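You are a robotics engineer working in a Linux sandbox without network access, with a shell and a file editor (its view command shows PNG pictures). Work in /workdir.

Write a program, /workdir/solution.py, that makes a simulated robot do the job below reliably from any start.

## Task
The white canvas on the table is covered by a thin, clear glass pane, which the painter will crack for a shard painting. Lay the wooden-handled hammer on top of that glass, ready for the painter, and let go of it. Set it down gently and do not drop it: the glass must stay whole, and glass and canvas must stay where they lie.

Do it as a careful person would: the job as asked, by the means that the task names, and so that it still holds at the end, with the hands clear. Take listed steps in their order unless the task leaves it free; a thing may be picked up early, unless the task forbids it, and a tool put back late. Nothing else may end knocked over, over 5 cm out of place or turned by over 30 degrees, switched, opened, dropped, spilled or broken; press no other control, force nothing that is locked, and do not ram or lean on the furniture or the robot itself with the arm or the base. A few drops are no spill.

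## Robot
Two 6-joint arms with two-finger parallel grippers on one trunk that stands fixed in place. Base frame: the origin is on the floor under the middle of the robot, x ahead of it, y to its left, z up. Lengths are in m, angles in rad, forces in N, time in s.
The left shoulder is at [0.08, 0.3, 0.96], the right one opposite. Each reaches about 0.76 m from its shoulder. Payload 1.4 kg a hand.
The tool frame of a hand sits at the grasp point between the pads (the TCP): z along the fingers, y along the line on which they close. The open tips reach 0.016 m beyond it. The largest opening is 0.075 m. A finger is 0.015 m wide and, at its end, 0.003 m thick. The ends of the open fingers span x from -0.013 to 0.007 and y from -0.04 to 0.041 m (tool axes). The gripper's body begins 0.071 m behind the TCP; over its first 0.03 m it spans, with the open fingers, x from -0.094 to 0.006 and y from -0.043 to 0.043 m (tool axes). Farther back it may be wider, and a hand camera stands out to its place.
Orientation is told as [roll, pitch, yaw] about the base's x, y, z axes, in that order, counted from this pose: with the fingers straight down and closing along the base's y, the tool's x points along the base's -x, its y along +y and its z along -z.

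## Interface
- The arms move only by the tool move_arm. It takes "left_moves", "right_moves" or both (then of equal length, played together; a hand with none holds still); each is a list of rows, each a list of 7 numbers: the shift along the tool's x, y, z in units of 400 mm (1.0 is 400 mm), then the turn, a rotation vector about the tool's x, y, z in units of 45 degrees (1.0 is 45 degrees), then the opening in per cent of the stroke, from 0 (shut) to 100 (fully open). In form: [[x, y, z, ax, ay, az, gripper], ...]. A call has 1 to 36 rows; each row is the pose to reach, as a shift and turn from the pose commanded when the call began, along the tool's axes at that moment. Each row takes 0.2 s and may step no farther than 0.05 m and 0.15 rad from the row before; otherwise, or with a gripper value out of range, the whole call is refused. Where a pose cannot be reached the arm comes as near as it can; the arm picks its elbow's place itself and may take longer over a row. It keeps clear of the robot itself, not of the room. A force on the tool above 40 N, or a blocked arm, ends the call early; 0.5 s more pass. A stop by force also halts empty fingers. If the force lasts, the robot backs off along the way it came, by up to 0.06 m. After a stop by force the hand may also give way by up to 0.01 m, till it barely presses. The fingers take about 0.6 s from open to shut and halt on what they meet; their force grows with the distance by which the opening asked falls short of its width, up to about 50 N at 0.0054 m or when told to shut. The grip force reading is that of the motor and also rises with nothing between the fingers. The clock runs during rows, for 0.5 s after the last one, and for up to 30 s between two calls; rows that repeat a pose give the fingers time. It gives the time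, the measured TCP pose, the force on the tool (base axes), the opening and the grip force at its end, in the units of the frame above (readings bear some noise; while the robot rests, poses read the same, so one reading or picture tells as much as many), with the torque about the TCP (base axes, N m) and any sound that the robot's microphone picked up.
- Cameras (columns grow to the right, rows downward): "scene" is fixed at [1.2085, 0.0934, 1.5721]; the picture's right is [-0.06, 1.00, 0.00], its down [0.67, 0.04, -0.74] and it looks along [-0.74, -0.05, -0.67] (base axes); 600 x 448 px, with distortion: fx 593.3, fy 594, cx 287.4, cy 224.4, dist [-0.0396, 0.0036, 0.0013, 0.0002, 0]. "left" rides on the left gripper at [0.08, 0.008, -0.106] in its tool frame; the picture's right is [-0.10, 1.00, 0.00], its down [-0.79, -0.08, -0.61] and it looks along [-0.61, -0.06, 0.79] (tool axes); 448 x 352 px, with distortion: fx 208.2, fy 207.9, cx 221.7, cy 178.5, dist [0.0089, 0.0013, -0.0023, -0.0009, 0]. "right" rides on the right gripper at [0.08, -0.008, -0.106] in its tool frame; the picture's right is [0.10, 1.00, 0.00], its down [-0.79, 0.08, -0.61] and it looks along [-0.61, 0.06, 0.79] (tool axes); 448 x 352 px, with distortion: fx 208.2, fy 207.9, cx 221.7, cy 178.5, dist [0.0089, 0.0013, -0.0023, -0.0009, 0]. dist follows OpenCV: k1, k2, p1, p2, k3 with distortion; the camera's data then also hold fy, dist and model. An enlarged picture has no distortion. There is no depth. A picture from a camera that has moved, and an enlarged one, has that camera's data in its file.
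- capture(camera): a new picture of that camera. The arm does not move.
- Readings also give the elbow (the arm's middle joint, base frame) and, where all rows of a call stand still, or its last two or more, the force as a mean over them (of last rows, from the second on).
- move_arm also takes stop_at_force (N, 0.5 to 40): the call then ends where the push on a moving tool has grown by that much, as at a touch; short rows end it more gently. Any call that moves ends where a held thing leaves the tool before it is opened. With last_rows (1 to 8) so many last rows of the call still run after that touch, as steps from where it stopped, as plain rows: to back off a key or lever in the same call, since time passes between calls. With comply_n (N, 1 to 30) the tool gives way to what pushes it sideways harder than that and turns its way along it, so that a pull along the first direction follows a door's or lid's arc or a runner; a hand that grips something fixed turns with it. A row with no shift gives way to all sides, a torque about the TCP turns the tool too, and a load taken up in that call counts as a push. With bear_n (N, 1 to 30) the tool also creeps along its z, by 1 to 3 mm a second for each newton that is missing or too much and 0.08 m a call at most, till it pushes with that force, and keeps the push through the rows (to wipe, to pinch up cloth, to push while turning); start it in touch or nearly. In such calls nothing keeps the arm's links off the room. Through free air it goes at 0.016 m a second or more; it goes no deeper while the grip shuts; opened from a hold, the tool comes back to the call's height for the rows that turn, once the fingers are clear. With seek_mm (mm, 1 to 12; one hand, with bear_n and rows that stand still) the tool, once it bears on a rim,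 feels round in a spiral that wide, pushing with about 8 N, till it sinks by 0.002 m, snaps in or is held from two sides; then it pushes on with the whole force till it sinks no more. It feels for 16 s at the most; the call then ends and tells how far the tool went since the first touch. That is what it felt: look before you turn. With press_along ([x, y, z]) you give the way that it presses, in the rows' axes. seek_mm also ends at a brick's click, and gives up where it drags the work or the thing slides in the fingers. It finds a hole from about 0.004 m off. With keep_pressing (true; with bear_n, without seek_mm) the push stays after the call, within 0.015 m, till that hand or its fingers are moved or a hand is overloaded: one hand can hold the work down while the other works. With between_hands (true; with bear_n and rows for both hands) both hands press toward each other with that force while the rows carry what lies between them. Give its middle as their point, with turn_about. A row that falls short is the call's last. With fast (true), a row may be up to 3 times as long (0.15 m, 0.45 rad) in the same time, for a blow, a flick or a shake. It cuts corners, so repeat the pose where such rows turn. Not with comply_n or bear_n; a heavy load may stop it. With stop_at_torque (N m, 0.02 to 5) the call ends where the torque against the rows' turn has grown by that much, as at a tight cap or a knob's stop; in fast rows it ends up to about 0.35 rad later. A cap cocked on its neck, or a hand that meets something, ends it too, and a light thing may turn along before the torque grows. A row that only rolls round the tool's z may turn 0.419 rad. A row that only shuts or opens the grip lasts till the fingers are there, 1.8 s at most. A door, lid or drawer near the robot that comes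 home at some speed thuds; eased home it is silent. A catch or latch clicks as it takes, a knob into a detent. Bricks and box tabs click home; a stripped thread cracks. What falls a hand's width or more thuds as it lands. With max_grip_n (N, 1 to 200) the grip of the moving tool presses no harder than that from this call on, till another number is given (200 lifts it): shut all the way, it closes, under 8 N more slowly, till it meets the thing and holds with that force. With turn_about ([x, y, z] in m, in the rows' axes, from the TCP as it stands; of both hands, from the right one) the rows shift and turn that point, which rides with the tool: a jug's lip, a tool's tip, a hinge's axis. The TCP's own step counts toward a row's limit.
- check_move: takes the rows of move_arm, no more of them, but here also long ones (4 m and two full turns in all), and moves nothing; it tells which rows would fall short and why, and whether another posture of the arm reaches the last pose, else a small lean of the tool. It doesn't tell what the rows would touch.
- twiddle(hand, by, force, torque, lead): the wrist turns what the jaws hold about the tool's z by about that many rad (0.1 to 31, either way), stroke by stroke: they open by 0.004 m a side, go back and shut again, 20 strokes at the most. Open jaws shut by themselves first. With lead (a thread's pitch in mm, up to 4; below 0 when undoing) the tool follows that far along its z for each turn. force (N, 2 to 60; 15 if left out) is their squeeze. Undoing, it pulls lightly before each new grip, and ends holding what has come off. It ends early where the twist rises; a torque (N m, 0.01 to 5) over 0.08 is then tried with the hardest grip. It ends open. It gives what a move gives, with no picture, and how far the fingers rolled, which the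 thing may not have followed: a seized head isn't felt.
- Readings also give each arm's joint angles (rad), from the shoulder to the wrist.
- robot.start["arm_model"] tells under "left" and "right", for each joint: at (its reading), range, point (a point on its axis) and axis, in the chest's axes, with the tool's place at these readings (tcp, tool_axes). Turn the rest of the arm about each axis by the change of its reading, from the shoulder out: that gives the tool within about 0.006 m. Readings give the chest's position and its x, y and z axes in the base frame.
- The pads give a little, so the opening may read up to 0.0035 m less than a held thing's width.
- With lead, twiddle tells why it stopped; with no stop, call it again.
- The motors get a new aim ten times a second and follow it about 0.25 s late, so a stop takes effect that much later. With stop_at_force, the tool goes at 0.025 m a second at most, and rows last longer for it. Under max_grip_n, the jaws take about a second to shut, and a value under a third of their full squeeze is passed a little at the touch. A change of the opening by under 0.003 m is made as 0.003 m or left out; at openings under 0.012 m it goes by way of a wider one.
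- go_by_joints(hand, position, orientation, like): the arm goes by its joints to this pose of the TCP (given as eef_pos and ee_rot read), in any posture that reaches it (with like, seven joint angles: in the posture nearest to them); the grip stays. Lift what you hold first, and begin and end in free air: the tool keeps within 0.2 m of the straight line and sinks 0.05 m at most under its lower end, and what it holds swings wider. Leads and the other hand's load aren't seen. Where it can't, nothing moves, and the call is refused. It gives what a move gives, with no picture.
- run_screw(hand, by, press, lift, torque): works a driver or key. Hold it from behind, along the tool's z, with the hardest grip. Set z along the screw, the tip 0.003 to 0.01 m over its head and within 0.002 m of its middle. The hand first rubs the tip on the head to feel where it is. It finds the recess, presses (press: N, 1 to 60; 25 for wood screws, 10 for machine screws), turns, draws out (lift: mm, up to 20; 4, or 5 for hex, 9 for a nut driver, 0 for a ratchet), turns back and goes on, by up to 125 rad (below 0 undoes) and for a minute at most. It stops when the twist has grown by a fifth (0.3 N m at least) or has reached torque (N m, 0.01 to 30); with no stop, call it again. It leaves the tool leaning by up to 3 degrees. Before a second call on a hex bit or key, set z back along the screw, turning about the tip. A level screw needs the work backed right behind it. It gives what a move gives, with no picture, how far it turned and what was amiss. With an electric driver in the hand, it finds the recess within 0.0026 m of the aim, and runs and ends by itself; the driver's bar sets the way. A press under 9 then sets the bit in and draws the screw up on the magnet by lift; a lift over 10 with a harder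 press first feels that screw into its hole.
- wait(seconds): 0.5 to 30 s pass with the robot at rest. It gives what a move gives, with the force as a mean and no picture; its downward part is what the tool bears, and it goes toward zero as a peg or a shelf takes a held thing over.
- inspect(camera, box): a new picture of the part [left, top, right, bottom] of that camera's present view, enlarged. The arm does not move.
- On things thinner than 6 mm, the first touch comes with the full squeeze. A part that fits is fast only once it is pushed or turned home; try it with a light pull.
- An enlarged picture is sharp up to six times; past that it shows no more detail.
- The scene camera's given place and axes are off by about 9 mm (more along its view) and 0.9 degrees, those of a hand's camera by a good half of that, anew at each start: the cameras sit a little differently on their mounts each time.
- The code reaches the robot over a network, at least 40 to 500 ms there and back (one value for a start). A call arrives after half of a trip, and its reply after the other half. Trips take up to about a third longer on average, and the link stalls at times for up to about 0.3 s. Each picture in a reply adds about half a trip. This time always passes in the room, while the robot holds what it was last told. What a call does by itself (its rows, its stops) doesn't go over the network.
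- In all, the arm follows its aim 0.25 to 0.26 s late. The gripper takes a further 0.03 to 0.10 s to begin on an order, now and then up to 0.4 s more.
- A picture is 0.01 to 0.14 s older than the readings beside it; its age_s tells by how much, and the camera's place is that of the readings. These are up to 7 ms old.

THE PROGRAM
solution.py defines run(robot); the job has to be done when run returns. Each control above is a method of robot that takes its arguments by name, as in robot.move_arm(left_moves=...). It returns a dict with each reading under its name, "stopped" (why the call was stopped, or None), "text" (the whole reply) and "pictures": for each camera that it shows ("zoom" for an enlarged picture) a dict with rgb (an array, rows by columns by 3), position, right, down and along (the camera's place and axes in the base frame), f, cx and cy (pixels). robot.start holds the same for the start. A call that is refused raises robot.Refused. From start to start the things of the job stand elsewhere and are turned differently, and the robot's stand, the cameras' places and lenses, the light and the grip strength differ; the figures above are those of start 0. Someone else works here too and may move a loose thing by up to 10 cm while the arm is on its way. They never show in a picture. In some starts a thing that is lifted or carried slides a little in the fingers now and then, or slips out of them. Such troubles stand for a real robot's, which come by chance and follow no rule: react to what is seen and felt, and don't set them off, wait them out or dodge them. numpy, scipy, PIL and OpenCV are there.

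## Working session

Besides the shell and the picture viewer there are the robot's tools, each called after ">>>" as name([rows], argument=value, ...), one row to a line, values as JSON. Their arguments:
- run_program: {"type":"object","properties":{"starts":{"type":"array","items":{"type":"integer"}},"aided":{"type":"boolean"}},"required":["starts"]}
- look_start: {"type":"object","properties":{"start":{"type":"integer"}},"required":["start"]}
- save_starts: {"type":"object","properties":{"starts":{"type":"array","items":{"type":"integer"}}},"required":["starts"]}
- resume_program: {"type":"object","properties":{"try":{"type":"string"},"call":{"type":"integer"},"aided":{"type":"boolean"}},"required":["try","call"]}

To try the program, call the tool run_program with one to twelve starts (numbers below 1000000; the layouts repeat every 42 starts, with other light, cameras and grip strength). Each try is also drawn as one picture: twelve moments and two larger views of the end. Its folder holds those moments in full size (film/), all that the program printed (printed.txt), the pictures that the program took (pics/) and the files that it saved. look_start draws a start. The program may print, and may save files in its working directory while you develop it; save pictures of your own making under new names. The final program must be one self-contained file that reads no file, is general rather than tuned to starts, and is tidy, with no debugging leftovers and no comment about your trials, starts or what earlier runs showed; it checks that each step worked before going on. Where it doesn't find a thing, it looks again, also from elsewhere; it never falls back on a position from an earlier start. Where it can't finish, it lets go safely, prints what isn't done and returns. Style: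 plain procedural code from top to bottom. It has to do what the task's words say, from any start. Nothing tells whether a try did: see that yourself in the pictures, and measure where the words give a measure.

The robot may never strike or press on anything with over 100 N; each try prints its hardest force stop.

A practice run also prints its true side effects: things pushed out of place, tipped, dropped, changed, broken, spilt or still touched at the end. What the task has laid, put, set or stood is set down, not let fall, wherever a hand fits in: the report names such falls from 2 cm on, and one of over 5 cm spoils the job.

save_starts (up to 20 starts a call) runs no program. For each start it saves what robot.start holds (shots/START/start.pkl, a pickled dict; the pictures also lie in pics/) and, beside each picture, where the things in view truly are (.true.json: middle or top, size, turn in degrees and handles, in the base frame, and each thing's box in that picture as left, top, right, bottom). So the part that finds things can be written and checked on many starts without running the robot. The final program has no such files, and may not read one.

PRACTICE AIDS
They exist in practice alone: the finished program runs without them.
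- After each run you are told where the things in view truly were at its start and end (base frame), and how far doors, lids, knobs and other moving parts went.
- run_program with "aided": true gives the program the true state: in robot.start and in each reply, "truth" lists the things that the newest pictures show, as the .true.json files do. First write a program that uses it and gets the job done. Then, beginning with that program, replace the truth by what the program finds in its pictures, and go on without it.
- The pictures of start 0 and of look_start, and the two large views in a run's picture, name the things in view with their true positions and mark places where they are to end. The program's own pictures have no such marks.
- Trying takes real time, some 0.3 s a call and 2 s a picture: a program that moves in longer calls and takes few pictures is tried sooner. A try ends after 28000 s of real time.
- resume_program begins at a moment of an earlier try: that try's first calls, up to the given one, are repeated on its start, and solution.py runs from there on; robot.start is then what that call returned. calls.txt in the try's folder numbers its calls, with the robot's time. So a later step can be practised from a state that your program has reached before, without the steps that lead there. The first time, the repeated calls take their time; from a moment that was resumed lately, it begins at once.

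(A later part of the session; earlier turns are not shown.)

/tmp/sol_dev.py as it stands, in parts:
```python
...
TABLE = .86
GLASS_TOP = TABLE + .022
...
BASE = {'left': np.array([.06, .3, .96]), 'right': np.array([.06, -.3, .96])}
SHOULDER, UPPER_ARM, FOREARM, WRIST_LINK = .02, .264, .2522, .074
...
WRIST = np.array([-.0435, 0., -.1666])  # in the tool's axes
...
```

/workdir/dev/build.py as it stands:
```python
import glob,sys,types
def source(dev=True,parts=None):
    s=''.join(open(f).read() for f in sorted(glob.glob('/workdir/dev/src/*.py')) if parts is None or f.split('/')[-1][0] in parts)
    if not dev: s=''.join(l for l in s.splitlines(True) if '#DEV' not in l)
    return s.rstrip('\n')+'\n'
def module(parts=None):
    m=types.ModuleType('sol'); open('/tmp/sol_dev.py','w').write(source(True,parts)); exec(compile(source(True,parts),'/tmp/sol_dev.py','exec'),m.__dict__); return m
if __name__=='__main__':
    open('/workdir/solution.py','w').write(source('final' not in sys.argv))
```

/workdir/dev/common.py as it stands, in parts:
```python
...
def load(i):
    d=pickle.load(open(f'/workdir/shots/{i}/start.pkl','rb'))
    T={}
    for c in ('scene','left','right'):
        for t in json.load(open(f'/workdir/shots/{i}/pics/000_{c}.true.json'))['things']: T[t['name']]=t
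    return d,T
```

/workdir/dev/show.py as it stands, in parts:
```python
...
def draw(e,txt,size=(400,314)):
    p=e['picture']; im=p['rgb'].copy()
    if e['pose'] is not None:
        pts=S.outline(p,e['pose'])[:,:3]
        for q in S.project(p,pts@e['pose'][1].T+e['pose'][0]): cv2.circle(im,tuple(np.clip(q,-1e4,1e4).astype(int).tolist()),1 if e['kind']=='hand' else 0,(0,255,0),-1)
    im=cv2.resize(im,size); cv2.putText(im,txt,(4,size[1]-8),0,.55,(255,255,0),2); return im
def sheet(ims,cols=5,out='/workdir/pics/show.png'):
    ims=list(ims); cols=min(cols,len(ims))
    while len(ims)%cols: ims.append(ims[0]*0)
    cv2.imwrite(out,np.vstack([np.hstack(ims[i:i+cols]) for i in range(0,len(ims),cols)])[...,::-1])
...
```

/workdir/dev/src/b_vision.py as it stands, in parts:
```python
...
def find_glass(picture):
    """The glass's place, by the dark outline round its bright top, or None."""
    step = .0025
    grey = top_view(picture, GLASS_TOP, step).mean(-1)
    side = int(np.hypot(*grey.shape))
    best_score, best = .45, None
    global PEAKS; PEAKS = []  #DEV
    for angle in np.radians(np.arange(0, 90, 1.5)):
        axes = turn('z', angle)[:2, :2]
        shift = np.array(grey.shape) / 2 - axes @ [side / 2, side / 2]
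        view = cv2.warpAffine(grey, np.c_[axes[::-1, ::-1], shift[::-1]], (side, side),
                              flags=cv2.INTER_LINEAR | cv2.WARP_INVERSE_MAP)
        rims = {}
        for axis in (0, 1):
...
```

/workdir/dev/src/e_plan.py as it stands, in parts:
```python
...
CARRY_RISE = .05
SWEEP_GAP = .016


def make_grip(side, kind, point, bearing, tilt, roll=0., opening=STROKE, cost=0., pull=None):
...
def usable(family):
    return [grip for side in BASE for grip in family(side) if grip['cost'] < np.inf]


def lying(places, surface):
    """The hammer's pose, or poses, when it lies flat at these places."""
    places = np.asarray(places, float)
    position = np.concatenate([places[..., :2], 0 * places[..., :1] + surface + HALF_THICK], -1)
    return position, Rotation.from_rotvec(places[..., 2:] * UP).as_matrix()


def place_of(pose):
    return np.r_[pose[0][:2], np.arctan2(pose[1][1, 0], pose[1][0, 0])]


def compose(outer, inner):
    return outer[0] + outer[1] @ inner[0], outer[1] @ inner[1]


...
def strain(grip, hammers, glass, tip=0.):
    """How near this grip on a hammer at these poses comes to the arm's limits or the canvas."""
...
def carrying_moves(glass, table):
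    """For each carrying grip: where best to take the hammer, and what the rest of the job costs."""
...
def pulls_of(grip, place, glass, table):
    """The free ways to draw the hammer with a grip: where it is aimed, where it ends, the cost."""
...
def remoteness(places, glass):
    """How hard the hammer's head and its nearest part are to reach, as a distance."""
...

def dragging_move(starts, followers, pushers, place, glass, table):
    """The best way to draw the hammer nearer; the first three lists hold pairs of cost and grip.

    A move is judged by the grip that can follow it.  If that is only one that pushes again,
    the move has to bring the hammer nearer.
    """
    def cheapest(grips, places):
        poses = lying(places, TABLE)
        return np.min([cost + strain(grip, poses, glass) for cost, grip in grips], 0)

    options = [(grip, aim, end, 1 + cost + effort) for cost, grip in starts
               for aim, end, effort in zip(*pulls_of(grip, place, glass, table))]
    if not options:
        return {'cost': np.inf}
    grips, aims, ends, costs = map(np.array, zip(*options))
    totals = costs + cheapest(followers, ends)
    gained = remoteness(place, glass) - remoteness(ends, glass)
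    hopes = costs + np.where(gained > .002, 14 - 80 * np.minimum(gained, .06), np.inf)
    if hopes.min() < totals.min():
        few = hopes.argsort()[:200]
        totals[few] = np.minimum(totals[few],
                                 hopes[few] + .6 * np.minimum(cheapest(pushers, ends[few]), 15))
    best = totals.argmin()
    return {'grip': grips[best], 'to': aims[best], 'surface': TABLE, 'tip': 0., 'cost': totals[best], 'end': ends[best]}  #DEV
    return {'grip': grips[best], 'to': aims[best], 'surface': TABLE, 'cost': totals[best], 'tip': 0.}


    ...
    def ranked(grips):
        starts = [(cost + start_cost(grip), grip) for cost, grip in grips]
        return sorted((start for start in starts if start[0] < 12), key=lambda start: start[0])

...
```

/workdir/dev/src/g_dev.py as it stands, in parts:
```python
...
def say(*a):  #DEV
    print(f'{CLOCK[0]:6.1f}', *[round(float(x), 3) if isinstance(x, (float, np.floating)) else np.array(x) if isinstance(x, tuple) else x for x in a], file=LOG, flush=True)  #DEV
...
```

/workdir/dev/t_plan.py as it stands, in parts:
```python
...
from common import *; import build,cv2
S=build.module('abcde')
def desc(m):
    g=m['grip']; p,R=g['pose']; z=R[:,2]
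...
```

View /workdir/pics/show.png

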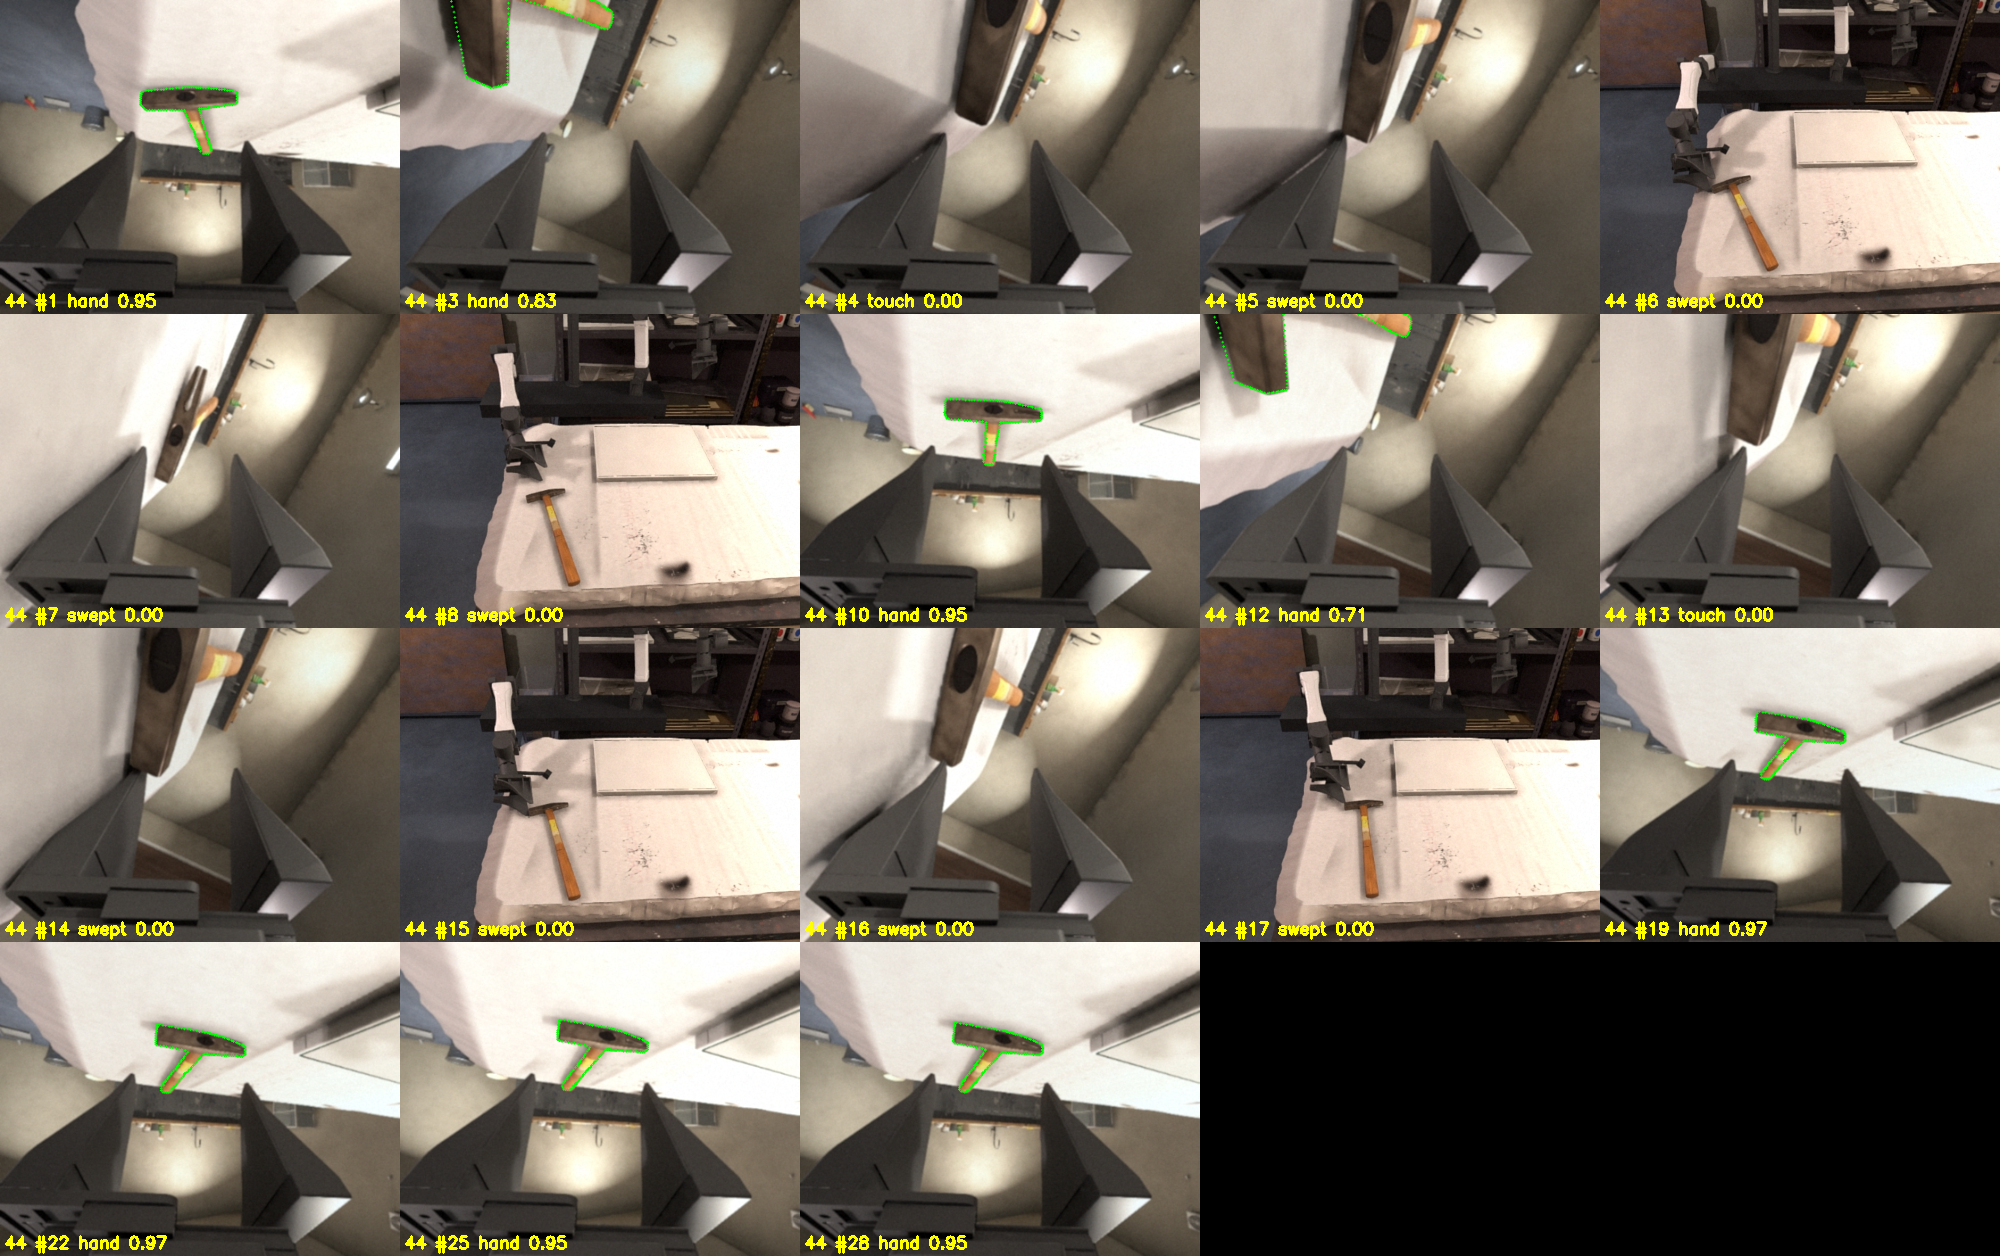

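```bash
cd /workdir && python3 dev/show.py 027_start49:1,3,7,11,51 027_start82:3,12,21,35,39 027_start64:3 027_start76:4; grep -h "fit hand" runs/027_start82/log.txt | cut -c1-170
```

```text
  28.7 fit hand #1 0.955 [ 0.827 -0.055  0.88 ] 101 vs guess [-16.   6.  -1.] [-1.6  1.6 -3.9] vs truth [-15.  -1.   8.] [-1.6  1.6 -1.8] tilt 0 [0.858, 0.881]
  46.9 fit hand #3 0.942 [ 0.824 -0.044  0.885] 102 vs guess [10.  1.  5.] [-0.6  0.6  0.8] vs truth [-4.  0. 12.] [-2.2  2.2 -1. ] tilt 0 [0.858, 0.881]
 114.8 fit hand #10 0.988 [ 0.805 -0.028  0.878] 94 vs guess [-1.  0. -2.] [-1.6  0.9 -3.3] vs truth [-14.  -3.   6.] [-1.6  0.9 -1.9] tilt 0 [0.858, 0.881]
 127.5 fit hand #12 0.962 [ 0.803 -0.019  0.88 ] 95 vs guess [9. 2. 2.] [-0.8  0.1  0.4] vs truth [-5. -1.  8.] [-2.4  1.1 -1.5] tilt 0 [0.858, 0.881]
 198.8 fit hand #19 0.954 [0.744 0.087 0.873] 74 vs guess [ 7. -4. -5.] [-1.9 -0.4 -2.4] vs truth [-5. -8.  4.] [-1.9 -0.4 -1.2] tilt 0 [0.858, 0.881]
 216.4 fit hand #21 0.763 [0.738 0.093 0.876] 72 vs guess [4. 5. 5.] [-0.9 -1.5 -1.7] vs truth [-1. -4.  9.] [-2.8 -1.9 -2.8] tilt 0 [0.858, 0.881]
 291.5 fit hand #28 0.955 [ 0.669 -0.022  0.875] 75 vs guess [ 2.  4. -4.] [-1.1  0.6 -3.2] vs truth [-8. -4.  4.] [-1.1  0.6 -1.7] tilt 0 [0.858, 0.881]
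 306.8 fit hand #30 0.989 [ 0.666 -0.021  0.874] 75 vs guess [ 1.  3. -1.] [-0.3 -0.2  0.2] vs truth [-8. -1.  4.] [-1.4  0.4 -1.6] tilt 0 [0.858, 0.881]
 372.8 fit hand #33 0.828 [ 0.606 -0.063  0.869] 109 vs guess [  2.   7. -10.] [-1.5  0.9 -3.1] vs truth [-13.   4.  -2.] [-1.5  0.8 -1.9] tilt 0 [0.858, 0.881]
 387.1 fit hand #35 0.581 [ 0.602 -0.058  0.876] 109 vs guess [6. 2. 4.] [-0.6  1.6 -0.1] vs truth [-7.  5.  2.] [-2.   2.4 -2. ] tilt 0 [0.858, 0.881]
 417.6 fit hand #37 0.84 [ 0.604 -0.063  0.871] 109 vs guess [ 2.  7. -9.] [-1.1  1.3 -3.5] vs truth [-12.   5.  -1.] [-1.2  1.3 -2.2] tilt 0 [0.858, 0.881]
 434.2 fit hand #39 0.68 [ 0.603 -0.058  0.877] 109 vs guess [5. 0. 4.] [-0.7  1.4  0.2] vs truth [-7.  5.  3.] [-1.9  2.7 -2. ] tilt 0 [0.858, 0.881]
```

View /workdir/pics/show.png

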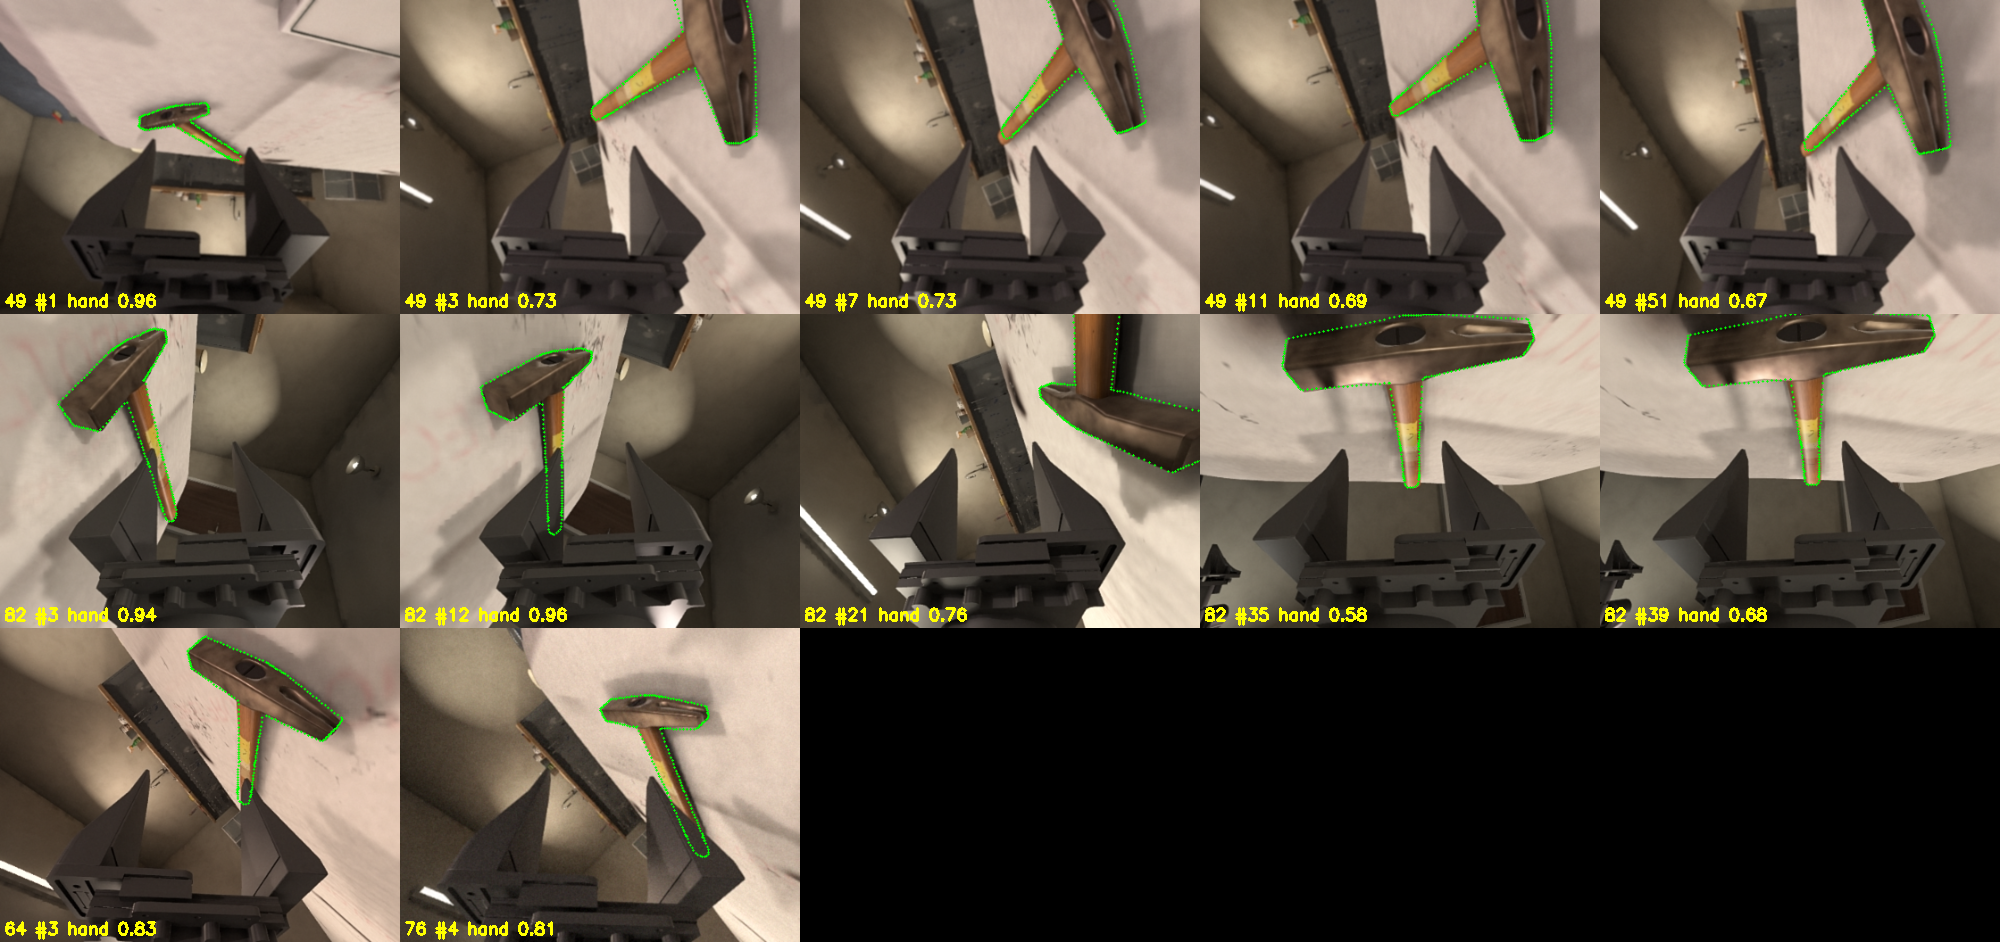

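```bash
cd /workdir && cat > /tmp/ov.py <<'EOF'
import sys,pickle; sys.path.insert(0,'/workdir/dev')
from show import *
ims=[]
for a in sys.argv[1:]:
    d,_,idx=a.partition(':'); F=pickle.load(open(f'/workdir/runs/{d}/fits.pkl','rb')); idx=[int(i) for i in idx.split(',')]
    for i in idx: ims.append(draw(dict(F[i],pose=F[idx[0]]['pose'],kind='hand'),f"{d[9:]} #{i} {F[i]['kind']}",(600,471)))
sheet(ims,3)
EOF
python3 /tmp/ov.py 027_start44:3,4,5 027_start44:12,13,14
```

```text
(no output)
```

View /workdir/pics/show.png

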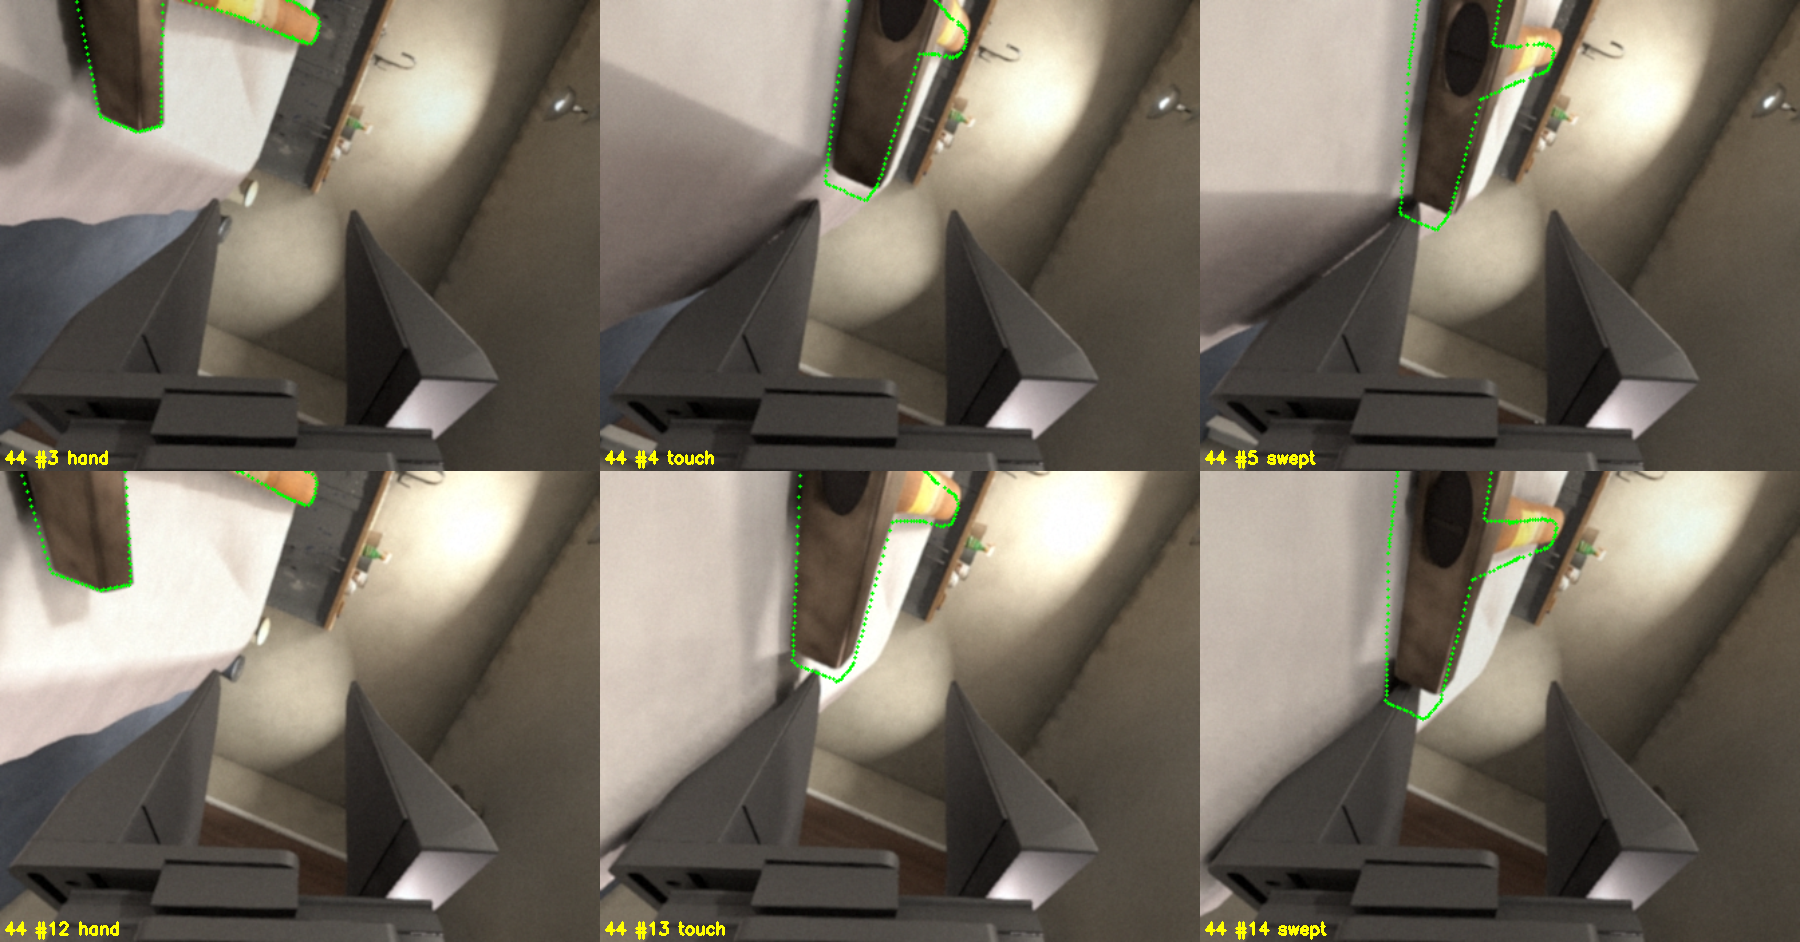

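```bash
cd /workdir && python3 - <<'EOF'
p='dev/src/e_plan.py'; s=open(p).read()
old=s[s.index('def dragging_move('):]
new='''def ranked(grips, hammer, glass):
    """Of grips paired with their costs, those that can be made on this hammer, cheapest first."""
    starts = []
    for cost, grip in grips:
        position, rotation = compose(hammer, grip['pose'])
        if np.linalg.norm(position + rotation @ WRIST - BASE[grip['side']]) < LONGEST_ARM:
            starts.append((cost + strain(grip, (hammer[0][None], hammer[1][None]), glass)[0], grip))
    return sorted((start for start in starts if start[0] < 12), key=lambda start: start[0])


def drawing_move(place, grips, followers, budget, glass, table):
    """The first of a chain of moves that draws the hammer to where a follower can take it.

    grips and followers come paired with their costs.  The most promising chain is extended, as
    often as the budget allows; if none gets there, the one that gains the most is taken.
    """
    least = min(cost for cost, _ in followers)
    chains, visited, best = [(0., 0., place, None)], set(), {'cost': np.inf}
    while chains and budget and chains[-1][0] < best['cost']:
        _, spent, start, first = chains.pop()
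        starts, budget = ranked(grips, lying(start, TABLE), glass), budget - 1
        options = [(spent + 1 + cost + effort, end, first or {'grip': grip, 'to': aim, 'end': end})  #DEV
                   for cost, grip in starts[:20] + starts[20::1 + len(starts) // 60]  #DEV
                   for aim, end, effort in zip(*pulls_of(grip, start, glass, table))]  #DEV
        if not options:
            continue
        costs, ends, firsts = map(np.array, zip(*sorted(options, key=lambda option: option[0])))
        poses, left = lying(ends, TABLE), remoteness(ends, glass)
        gained = remoteness(place, glass) - left
        totals = costs + np.min([np.where(gained > .005, 80 - 400 * np.minimum(gained, .05), np.inf)]
                                + [cost + strain(grip, poses, glass) for cost, grip in followers], 0)
        if totals.min() < best['cost']:
            best = dict(firsts[totals.argmin()], surface=TABLE, tip=0., cost=totals.min())
        hopes = costs + least + 3 + 250 * np.maximum(left - .65, 0)
        for chain in zip(hopes, costs, ends, firsts):
            cell = tuple(np.round(chain[2] / (.012, .012, .1)))
            if cell not in visited:
                visited.add(cell)
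                chains.append(chain)
        chains.sort(key=lambda chain: -chain[0])
    say('search', budget, len(chains), best['cost'])  #DEV
    return best


def plan(hammer, glass, table, failed):
    """The best next move of the hammer, or None; grips like those that failed cost more."""
    def doubt(grip):
        return .4 * sum((other['side'], other['kind']) == (grip['side'], grip['kind'])
                        and np.abs(other['pose'][1] - grip['pose'][1]).max() < .15 for other in failed)

    def priced(grips):
        return [(grip['cost'] + doubt(grip), grip) for grip in grips]

    carries = carrying_moves(glass, table)
    if not carries:
        return None
    followers = [(move['cost'] + doubt(move['grip']), move['grip']) for move in carries]
    moves = [dict(move, cost=cost + strain(grip, (hammer[0][None], hammer[1][None]), glass)[0])
             for move, (cost, grip) in zip(carries, followers)]
    least = min(move['cost'] for move in carries)
    if hammer[0][2] < GLASS_TOP and min(move['cost'] for move in moves) > least + 1.2:
        place, pinches = place_of(hammer), priced(usable(dragging_grips))
        moves.append(drawing_move(place, pinches, followers, 3, glass, table))
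        if moves[-1]['cost'] > least + 4:
            followers += [(least + 1.8 + cost, grip) for cost, grip in pinches]
        pushers = priced(usable(hooking_grips) + usable(sweeping_grips))
        budget = 1 if moves[-1]['cost'] < 12 else 40
        moves.append(drawing_move(place, pushers, followers, budget, glass, table))
    best = min(moves, key=lambda move: move['cost'])
    return best if best['cost'] < np.inf else None


'''
s=s.replace(old,new).replace("SWEEP_GAP = .016\n","SWEEP_GAP = .016\nLONGEST_ARM = SHOULDER + UPPER_ARM + FOREARM + WRIST_LINK\n")
open(p,'w').write(s)
p='dev/t_plan.py'; s=open(p).read()
s=s.replace("S=build.module('abcde')\n","S=build.module('abcde'); S.say=(lambda *a:print('     ',*a)) if 'V' in __import__('os').environ else lambda *a:None\n")
open(p,'w').write(s)
p='dev/src/b_vision.py'; s=open(p).read()
s=s.replace("best_score, best = .45, None","best_score, best = .48, None")
open(p,'w').write(s)
EOF
export OMP_NUM_THREADS=1; time V=1 python3 dev/t_case.py 2:0 19:1 8:4 34:0 40:0 22:0 7:0 9:0
```

```text
== 2:0
      search 2 0 inf
      search 0 211 80.81984958626455
   r:sweep(0.139,-0.060 b162 t75 sl-71)->T(0.90,-0.11,-155) c80.8 rem 0.729
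      search 2 0 inf
      search 0 245 84.1294402069621
   r:sweep(0.151,0.066 b144 t75 sl71)->T(0.88,-0.03,-144) c84.1 rem 0.715
      search 2 0 inf
      search 23 253 26.02273013577518
   r:sweep(0.140,-0.059 b156 t75 sl-71)->T(0.89,-0.08,-151) c26.0 rem 0.726
      search 2 0 inf
      search 31 192 19.87834102047313
   r:sweep(0.136,-0.052 b132 t75 sl-71)->T(0.86,-0.09,-140) c19.9 rem 0.709
      search 2 0 inf
      search 34 165 14.28313325726238
   r:sweep(0.148,0.073 b132 t75 sl71)->T(0.84,-0.03,-130) c14.3 rem 0.684
      search 2 0 inf
      search 35 149 10.527826938298452
   r:sweep(0.135,-0.044 b120 t75 sl-71)->T(0.81,-0.08,-131) c10.5 rem 0.683
      search 2 54 5.765595348954061
      search 0 38 7.397403199963877
   r:drag(0.151,-0.042 b100 t50 sl0)->T(0.68,-0.06,-122) c5.8 rem 0.645
== 19:1
      search 2 0 inf
      search 32 59 17.420212646118905
   r:sweep(0.137,-0.043 b114 t75 sl-71)->T(0.88,-0.31,-135) c17.4 rem 0.714
      search 2 0 inf
      search 38 33 12.689743964571836
   r:sweep(0.161,0.014 b90 t75 sl71)->T(0.88,-0.27,-128) c12.7 rem 0.692
      search 2 0 inf
      search 39 17 9.585066208428042
   r:sweep(0.141,-0.041 b102 t75 sl-71)->T(0.85,-0.30,-128) c9.6 rem 0.701
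      search 2 113 5.385802072012859
      search 0 16 10.249658020501053
   r:drag(0.151,-0.052 b100 t50 sl0)->T(0.69,-0.23,-124) c5.4 rem 0.675
   r:carry(0.100,0.000 b180 t43 sl0)->G(0.44,-0.00,-90) c1.9 rem 0.512
== 8:4
      search 2 0 inf
      search 0 174 84.24027328147793
   r:sweep(0.143,0.062 b180 t75 sl71)->T(0.95,-0.34,167) c84.2 rem 0.750
      search 2 0 inf
      search 0 190 82.43759466761645
   r:sweep(0.135,0.059 b-156 t75 sl71)->T(0.93,-0.30,154) c82.4 rem 0.746
      search 2 0 inf
      search 0 197 80.89148563086034
   r:sweep(0.128,0.045 b-126 t75 sl71)->T(0.91,-0.31,135) c80.9 rem 0.740
      search 2 0 inf
      search 0 289 85.31857163195657
   r:sweep(0.132,0.043 b-114 t75 sl71)->T(0.89,-0.30,127) c85.3 rem 0.732
      search 2 0 inf
      search 0 361 inf
  NONE rem 0.727
== 34:0
      search 2 0 inf
      search 39 58 7.837770932140984
   r:sweep(0.163,-0.030 b96 t62 sl-43)->T(0.79,-0.13,-98) c7.8 rem 0.704
      search 2 38 5.27082718852332
      search 0 43 7.991357313665776
   r:drag(0.151,-0.052 b90 t50 sl0)->T(0.70,-0.19,-128) c5.3 rem 0.682
   r:carry(0.100,0.000 b180 t43 sl0)->G(0.56,0.06,-120) c1.4 rem 0.509
== 40:0
      search 2 0 inf
      search 38 148 13.047063754130047
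   l:sweep(0.134,0.042 b-108 t75 sl71)->T(0.79,0.08,103) c13.0 rem 0.734
      search 2 0 inf
      search 39 101 8.29329391193467
   l:sweep(0.161,-0.014 b-90 t75 sl-71)->T(0.72,-0.04,88) c8.3 rem 0.697
      search 2 86 5.955566264361778
      search 0 87 7.4112633502288805
   l:drag(0.151,0.052 b-90 t50 sl-0)->T(0.67,-0.06,123) c6.0 rem 0.687
   l:carry(0.115,0.000 b180 t38 sl0)->G(0.46,0.37,-120) c2.2 rem 0.549
== 22:0
      search 2 0 inf
      search 39 98 6.072825554749
   r:sweep(0.144,-0.026 b126 t62 sl-43)->T(0.78,-0.15,-124) c6.1 rem 0.676
      search 2 199 3.1864343984740398
      search 0 96 65.48642663364157
   r:drag(0.151,-0.042 b90 t45 sl0)->T(0.64,-0.16,-120) c3.2 rem 0.634
   r:carry(0.085,0.000 b180 t38 sl0)->G(0.48,0.14,-90) c1.2 rem 0.464
== 7:0
      search 2 0 inf
      search 39 61 10.217980958914401
   r:sweep(0.143,-0.053 b126 t69 sl-61)->T(0.84,-0.26,-136) c10.2 rem 0.733
      search 2 94 6.264841569956089
      search 0 57 7.345567604573642
   r:drag(0.151,-0.042 b100 t50 sl0)->T(0.69,-0.25,-129) c6.3 rem 0.669
   r:carry(0.085,0.000 b180 t43 sl0)->G(0.49,0.00,-90) c1.4 rem 0.499
== 9:0
      search 2 123 8.067705137465477
      search 0 141 5.508071922113492
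   r:hook(0.120,-0.008 b160 t60 sl-42)->T(0.75,-0.43,-158) c5.5 rem 0.659
      search 2 528 2.6049180625778816
      search 0 149 3.461507350876964
   r:drag(0.151,-0.042 b90 t38 sl-0)->T(0.66,-0.37,-145) c2.6 rem 0.555
   r:carry(0.085,0.000 b180 t38 sl0)->G(0.44,0.01,-90) c1.2 rem 0.466
real	1m35.942s
user	1m35.338s
sys	0m0.547s
```

View /workdir/pics/show.png

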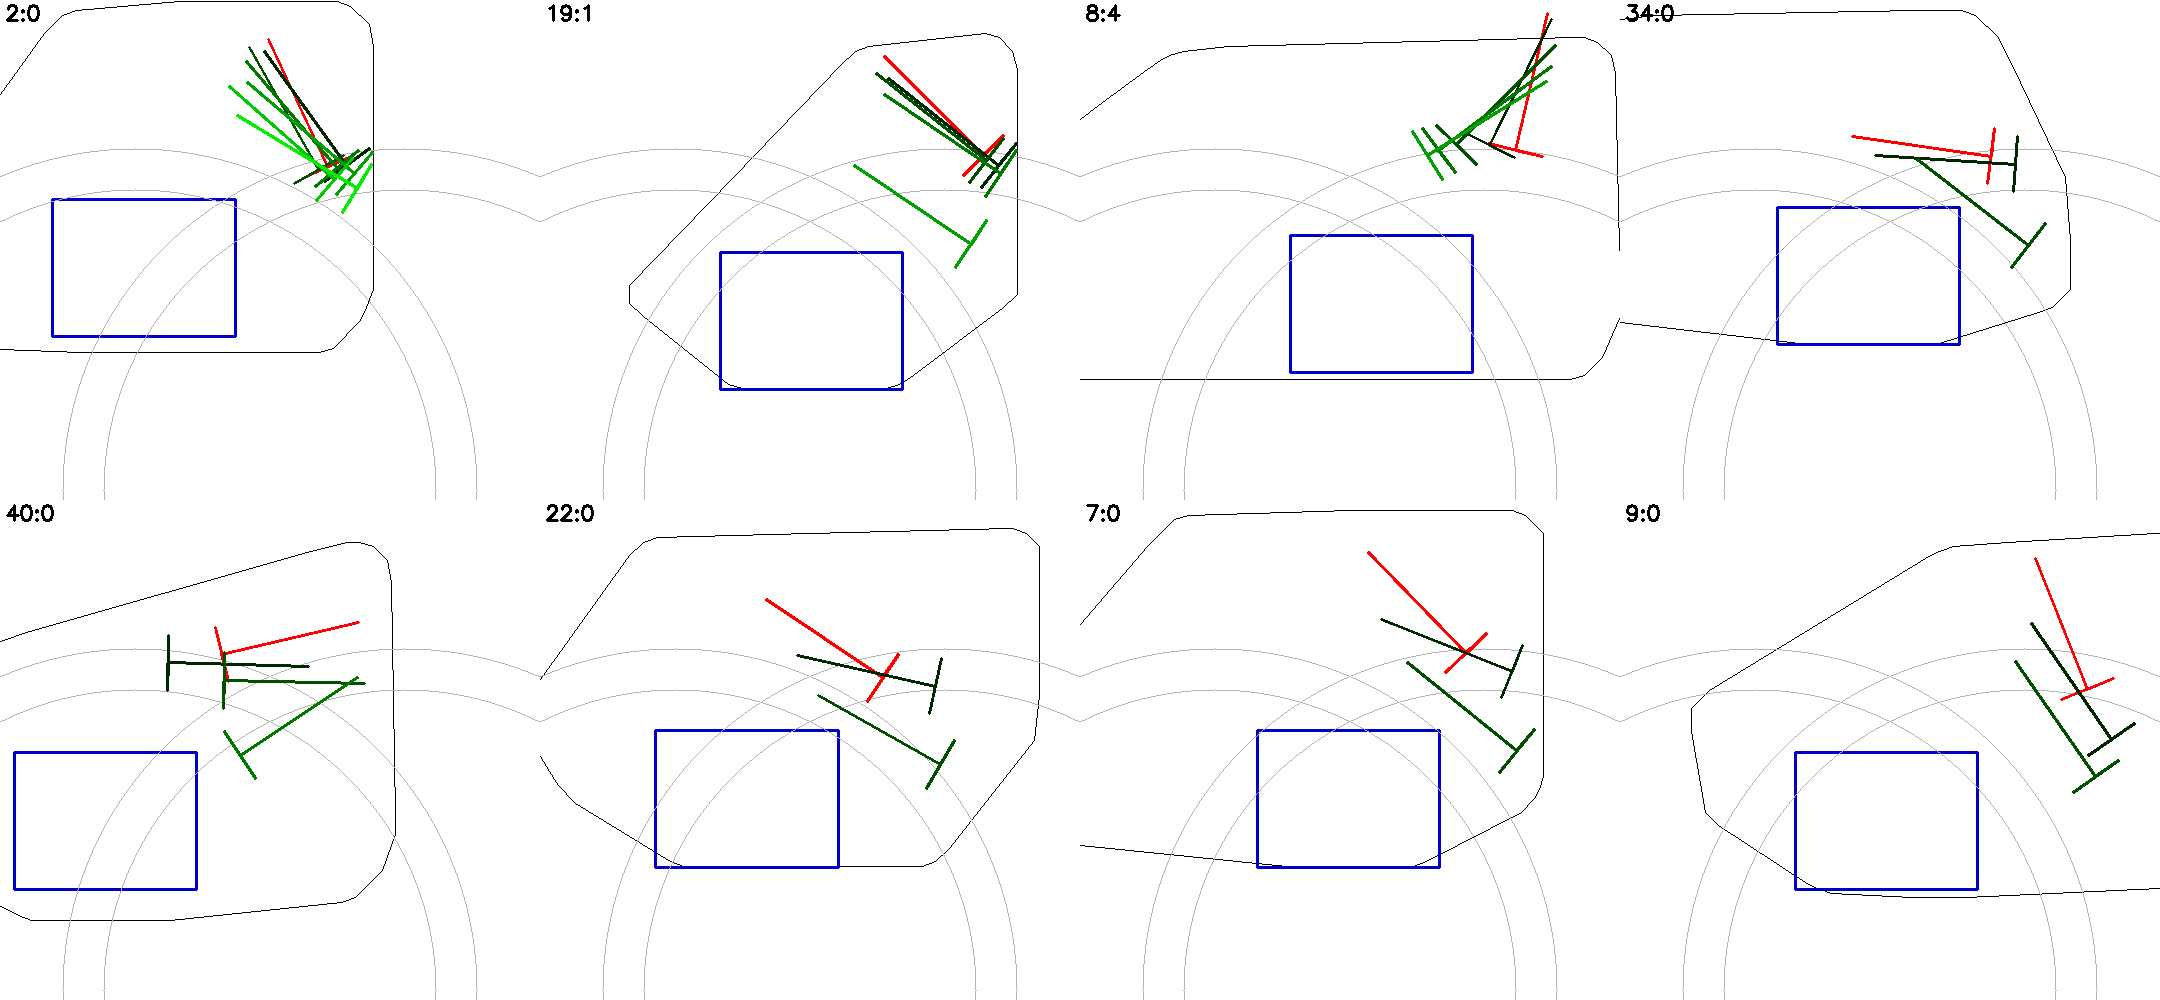

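```bash
cd /workdir && cat > dev/fitstat.py <<'EOF'
import glob,re,sys,numpy as np
np.set_printoptions(precision=2,suppress=True,linewidth=200)
R={'hand':[],'scene':[]}
for f in sorted(glob.glob(f'/workdir/runs/{sys.argv[1]}_*/log.txt')):
    for l in open(f):
        if ' fit ' in l and 'vs truth' in l:
            w=l.split(); v=[float(x) for x in re.findall(r'-?\d+\.?\d*',l.split('vs truth')[1])]
            bad=np.linalg.norm(v[:2])>60 or abs(v[5])>12
            R[w[2]].append((float(w[4]),bad,f.split('/')[-2]+w[3],v[:6]))
for k,r in R.items():
    print(k,len(r),'good low',[(x[0],x[2]) for x in sorted(r) if not x[1]][:12]); print('  bad',[(x[0],x[2]) for x in sorted(r)[::-1] if x[1]][:14])
EOF
python3 dev/fitstat.py '02[1-7]'
```

```text
hand 476 good low [(0.18, '023_start33#32'), (0.21, '022_start27#12'), (0.23, '021_start16#12'), (0.23, '023_start33#33'), (0.25, '023_start37#19'), (0.26, '022_start31#19'), (0.26, '023_start37#18'), (0.26, '023_start38#13'), (0.28, '023_start38#14'), (0.31, '021_start16#13'), (0.35, '022_start31#18'), (0.4, '022_start25#24')]
  bad [(0.0, '026_start40#50')]
scene 601 good low [(0.436, '027_start76#2'), (0.461, '027_start76#12'), (0.496, '023_start33#28'), (0.525, '027_start76#22'), (0.528, '023_start33#19'), (0.534, '023_start32#8'), (0.534, '027_start64#11'), (0.537, '023_start32#2'), (0.542, '023_start33#22'), (0.542, '023_start33#25'), (0.569, '023_start36#12'), (0.574, '027_start64#2')]
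  bad []
```

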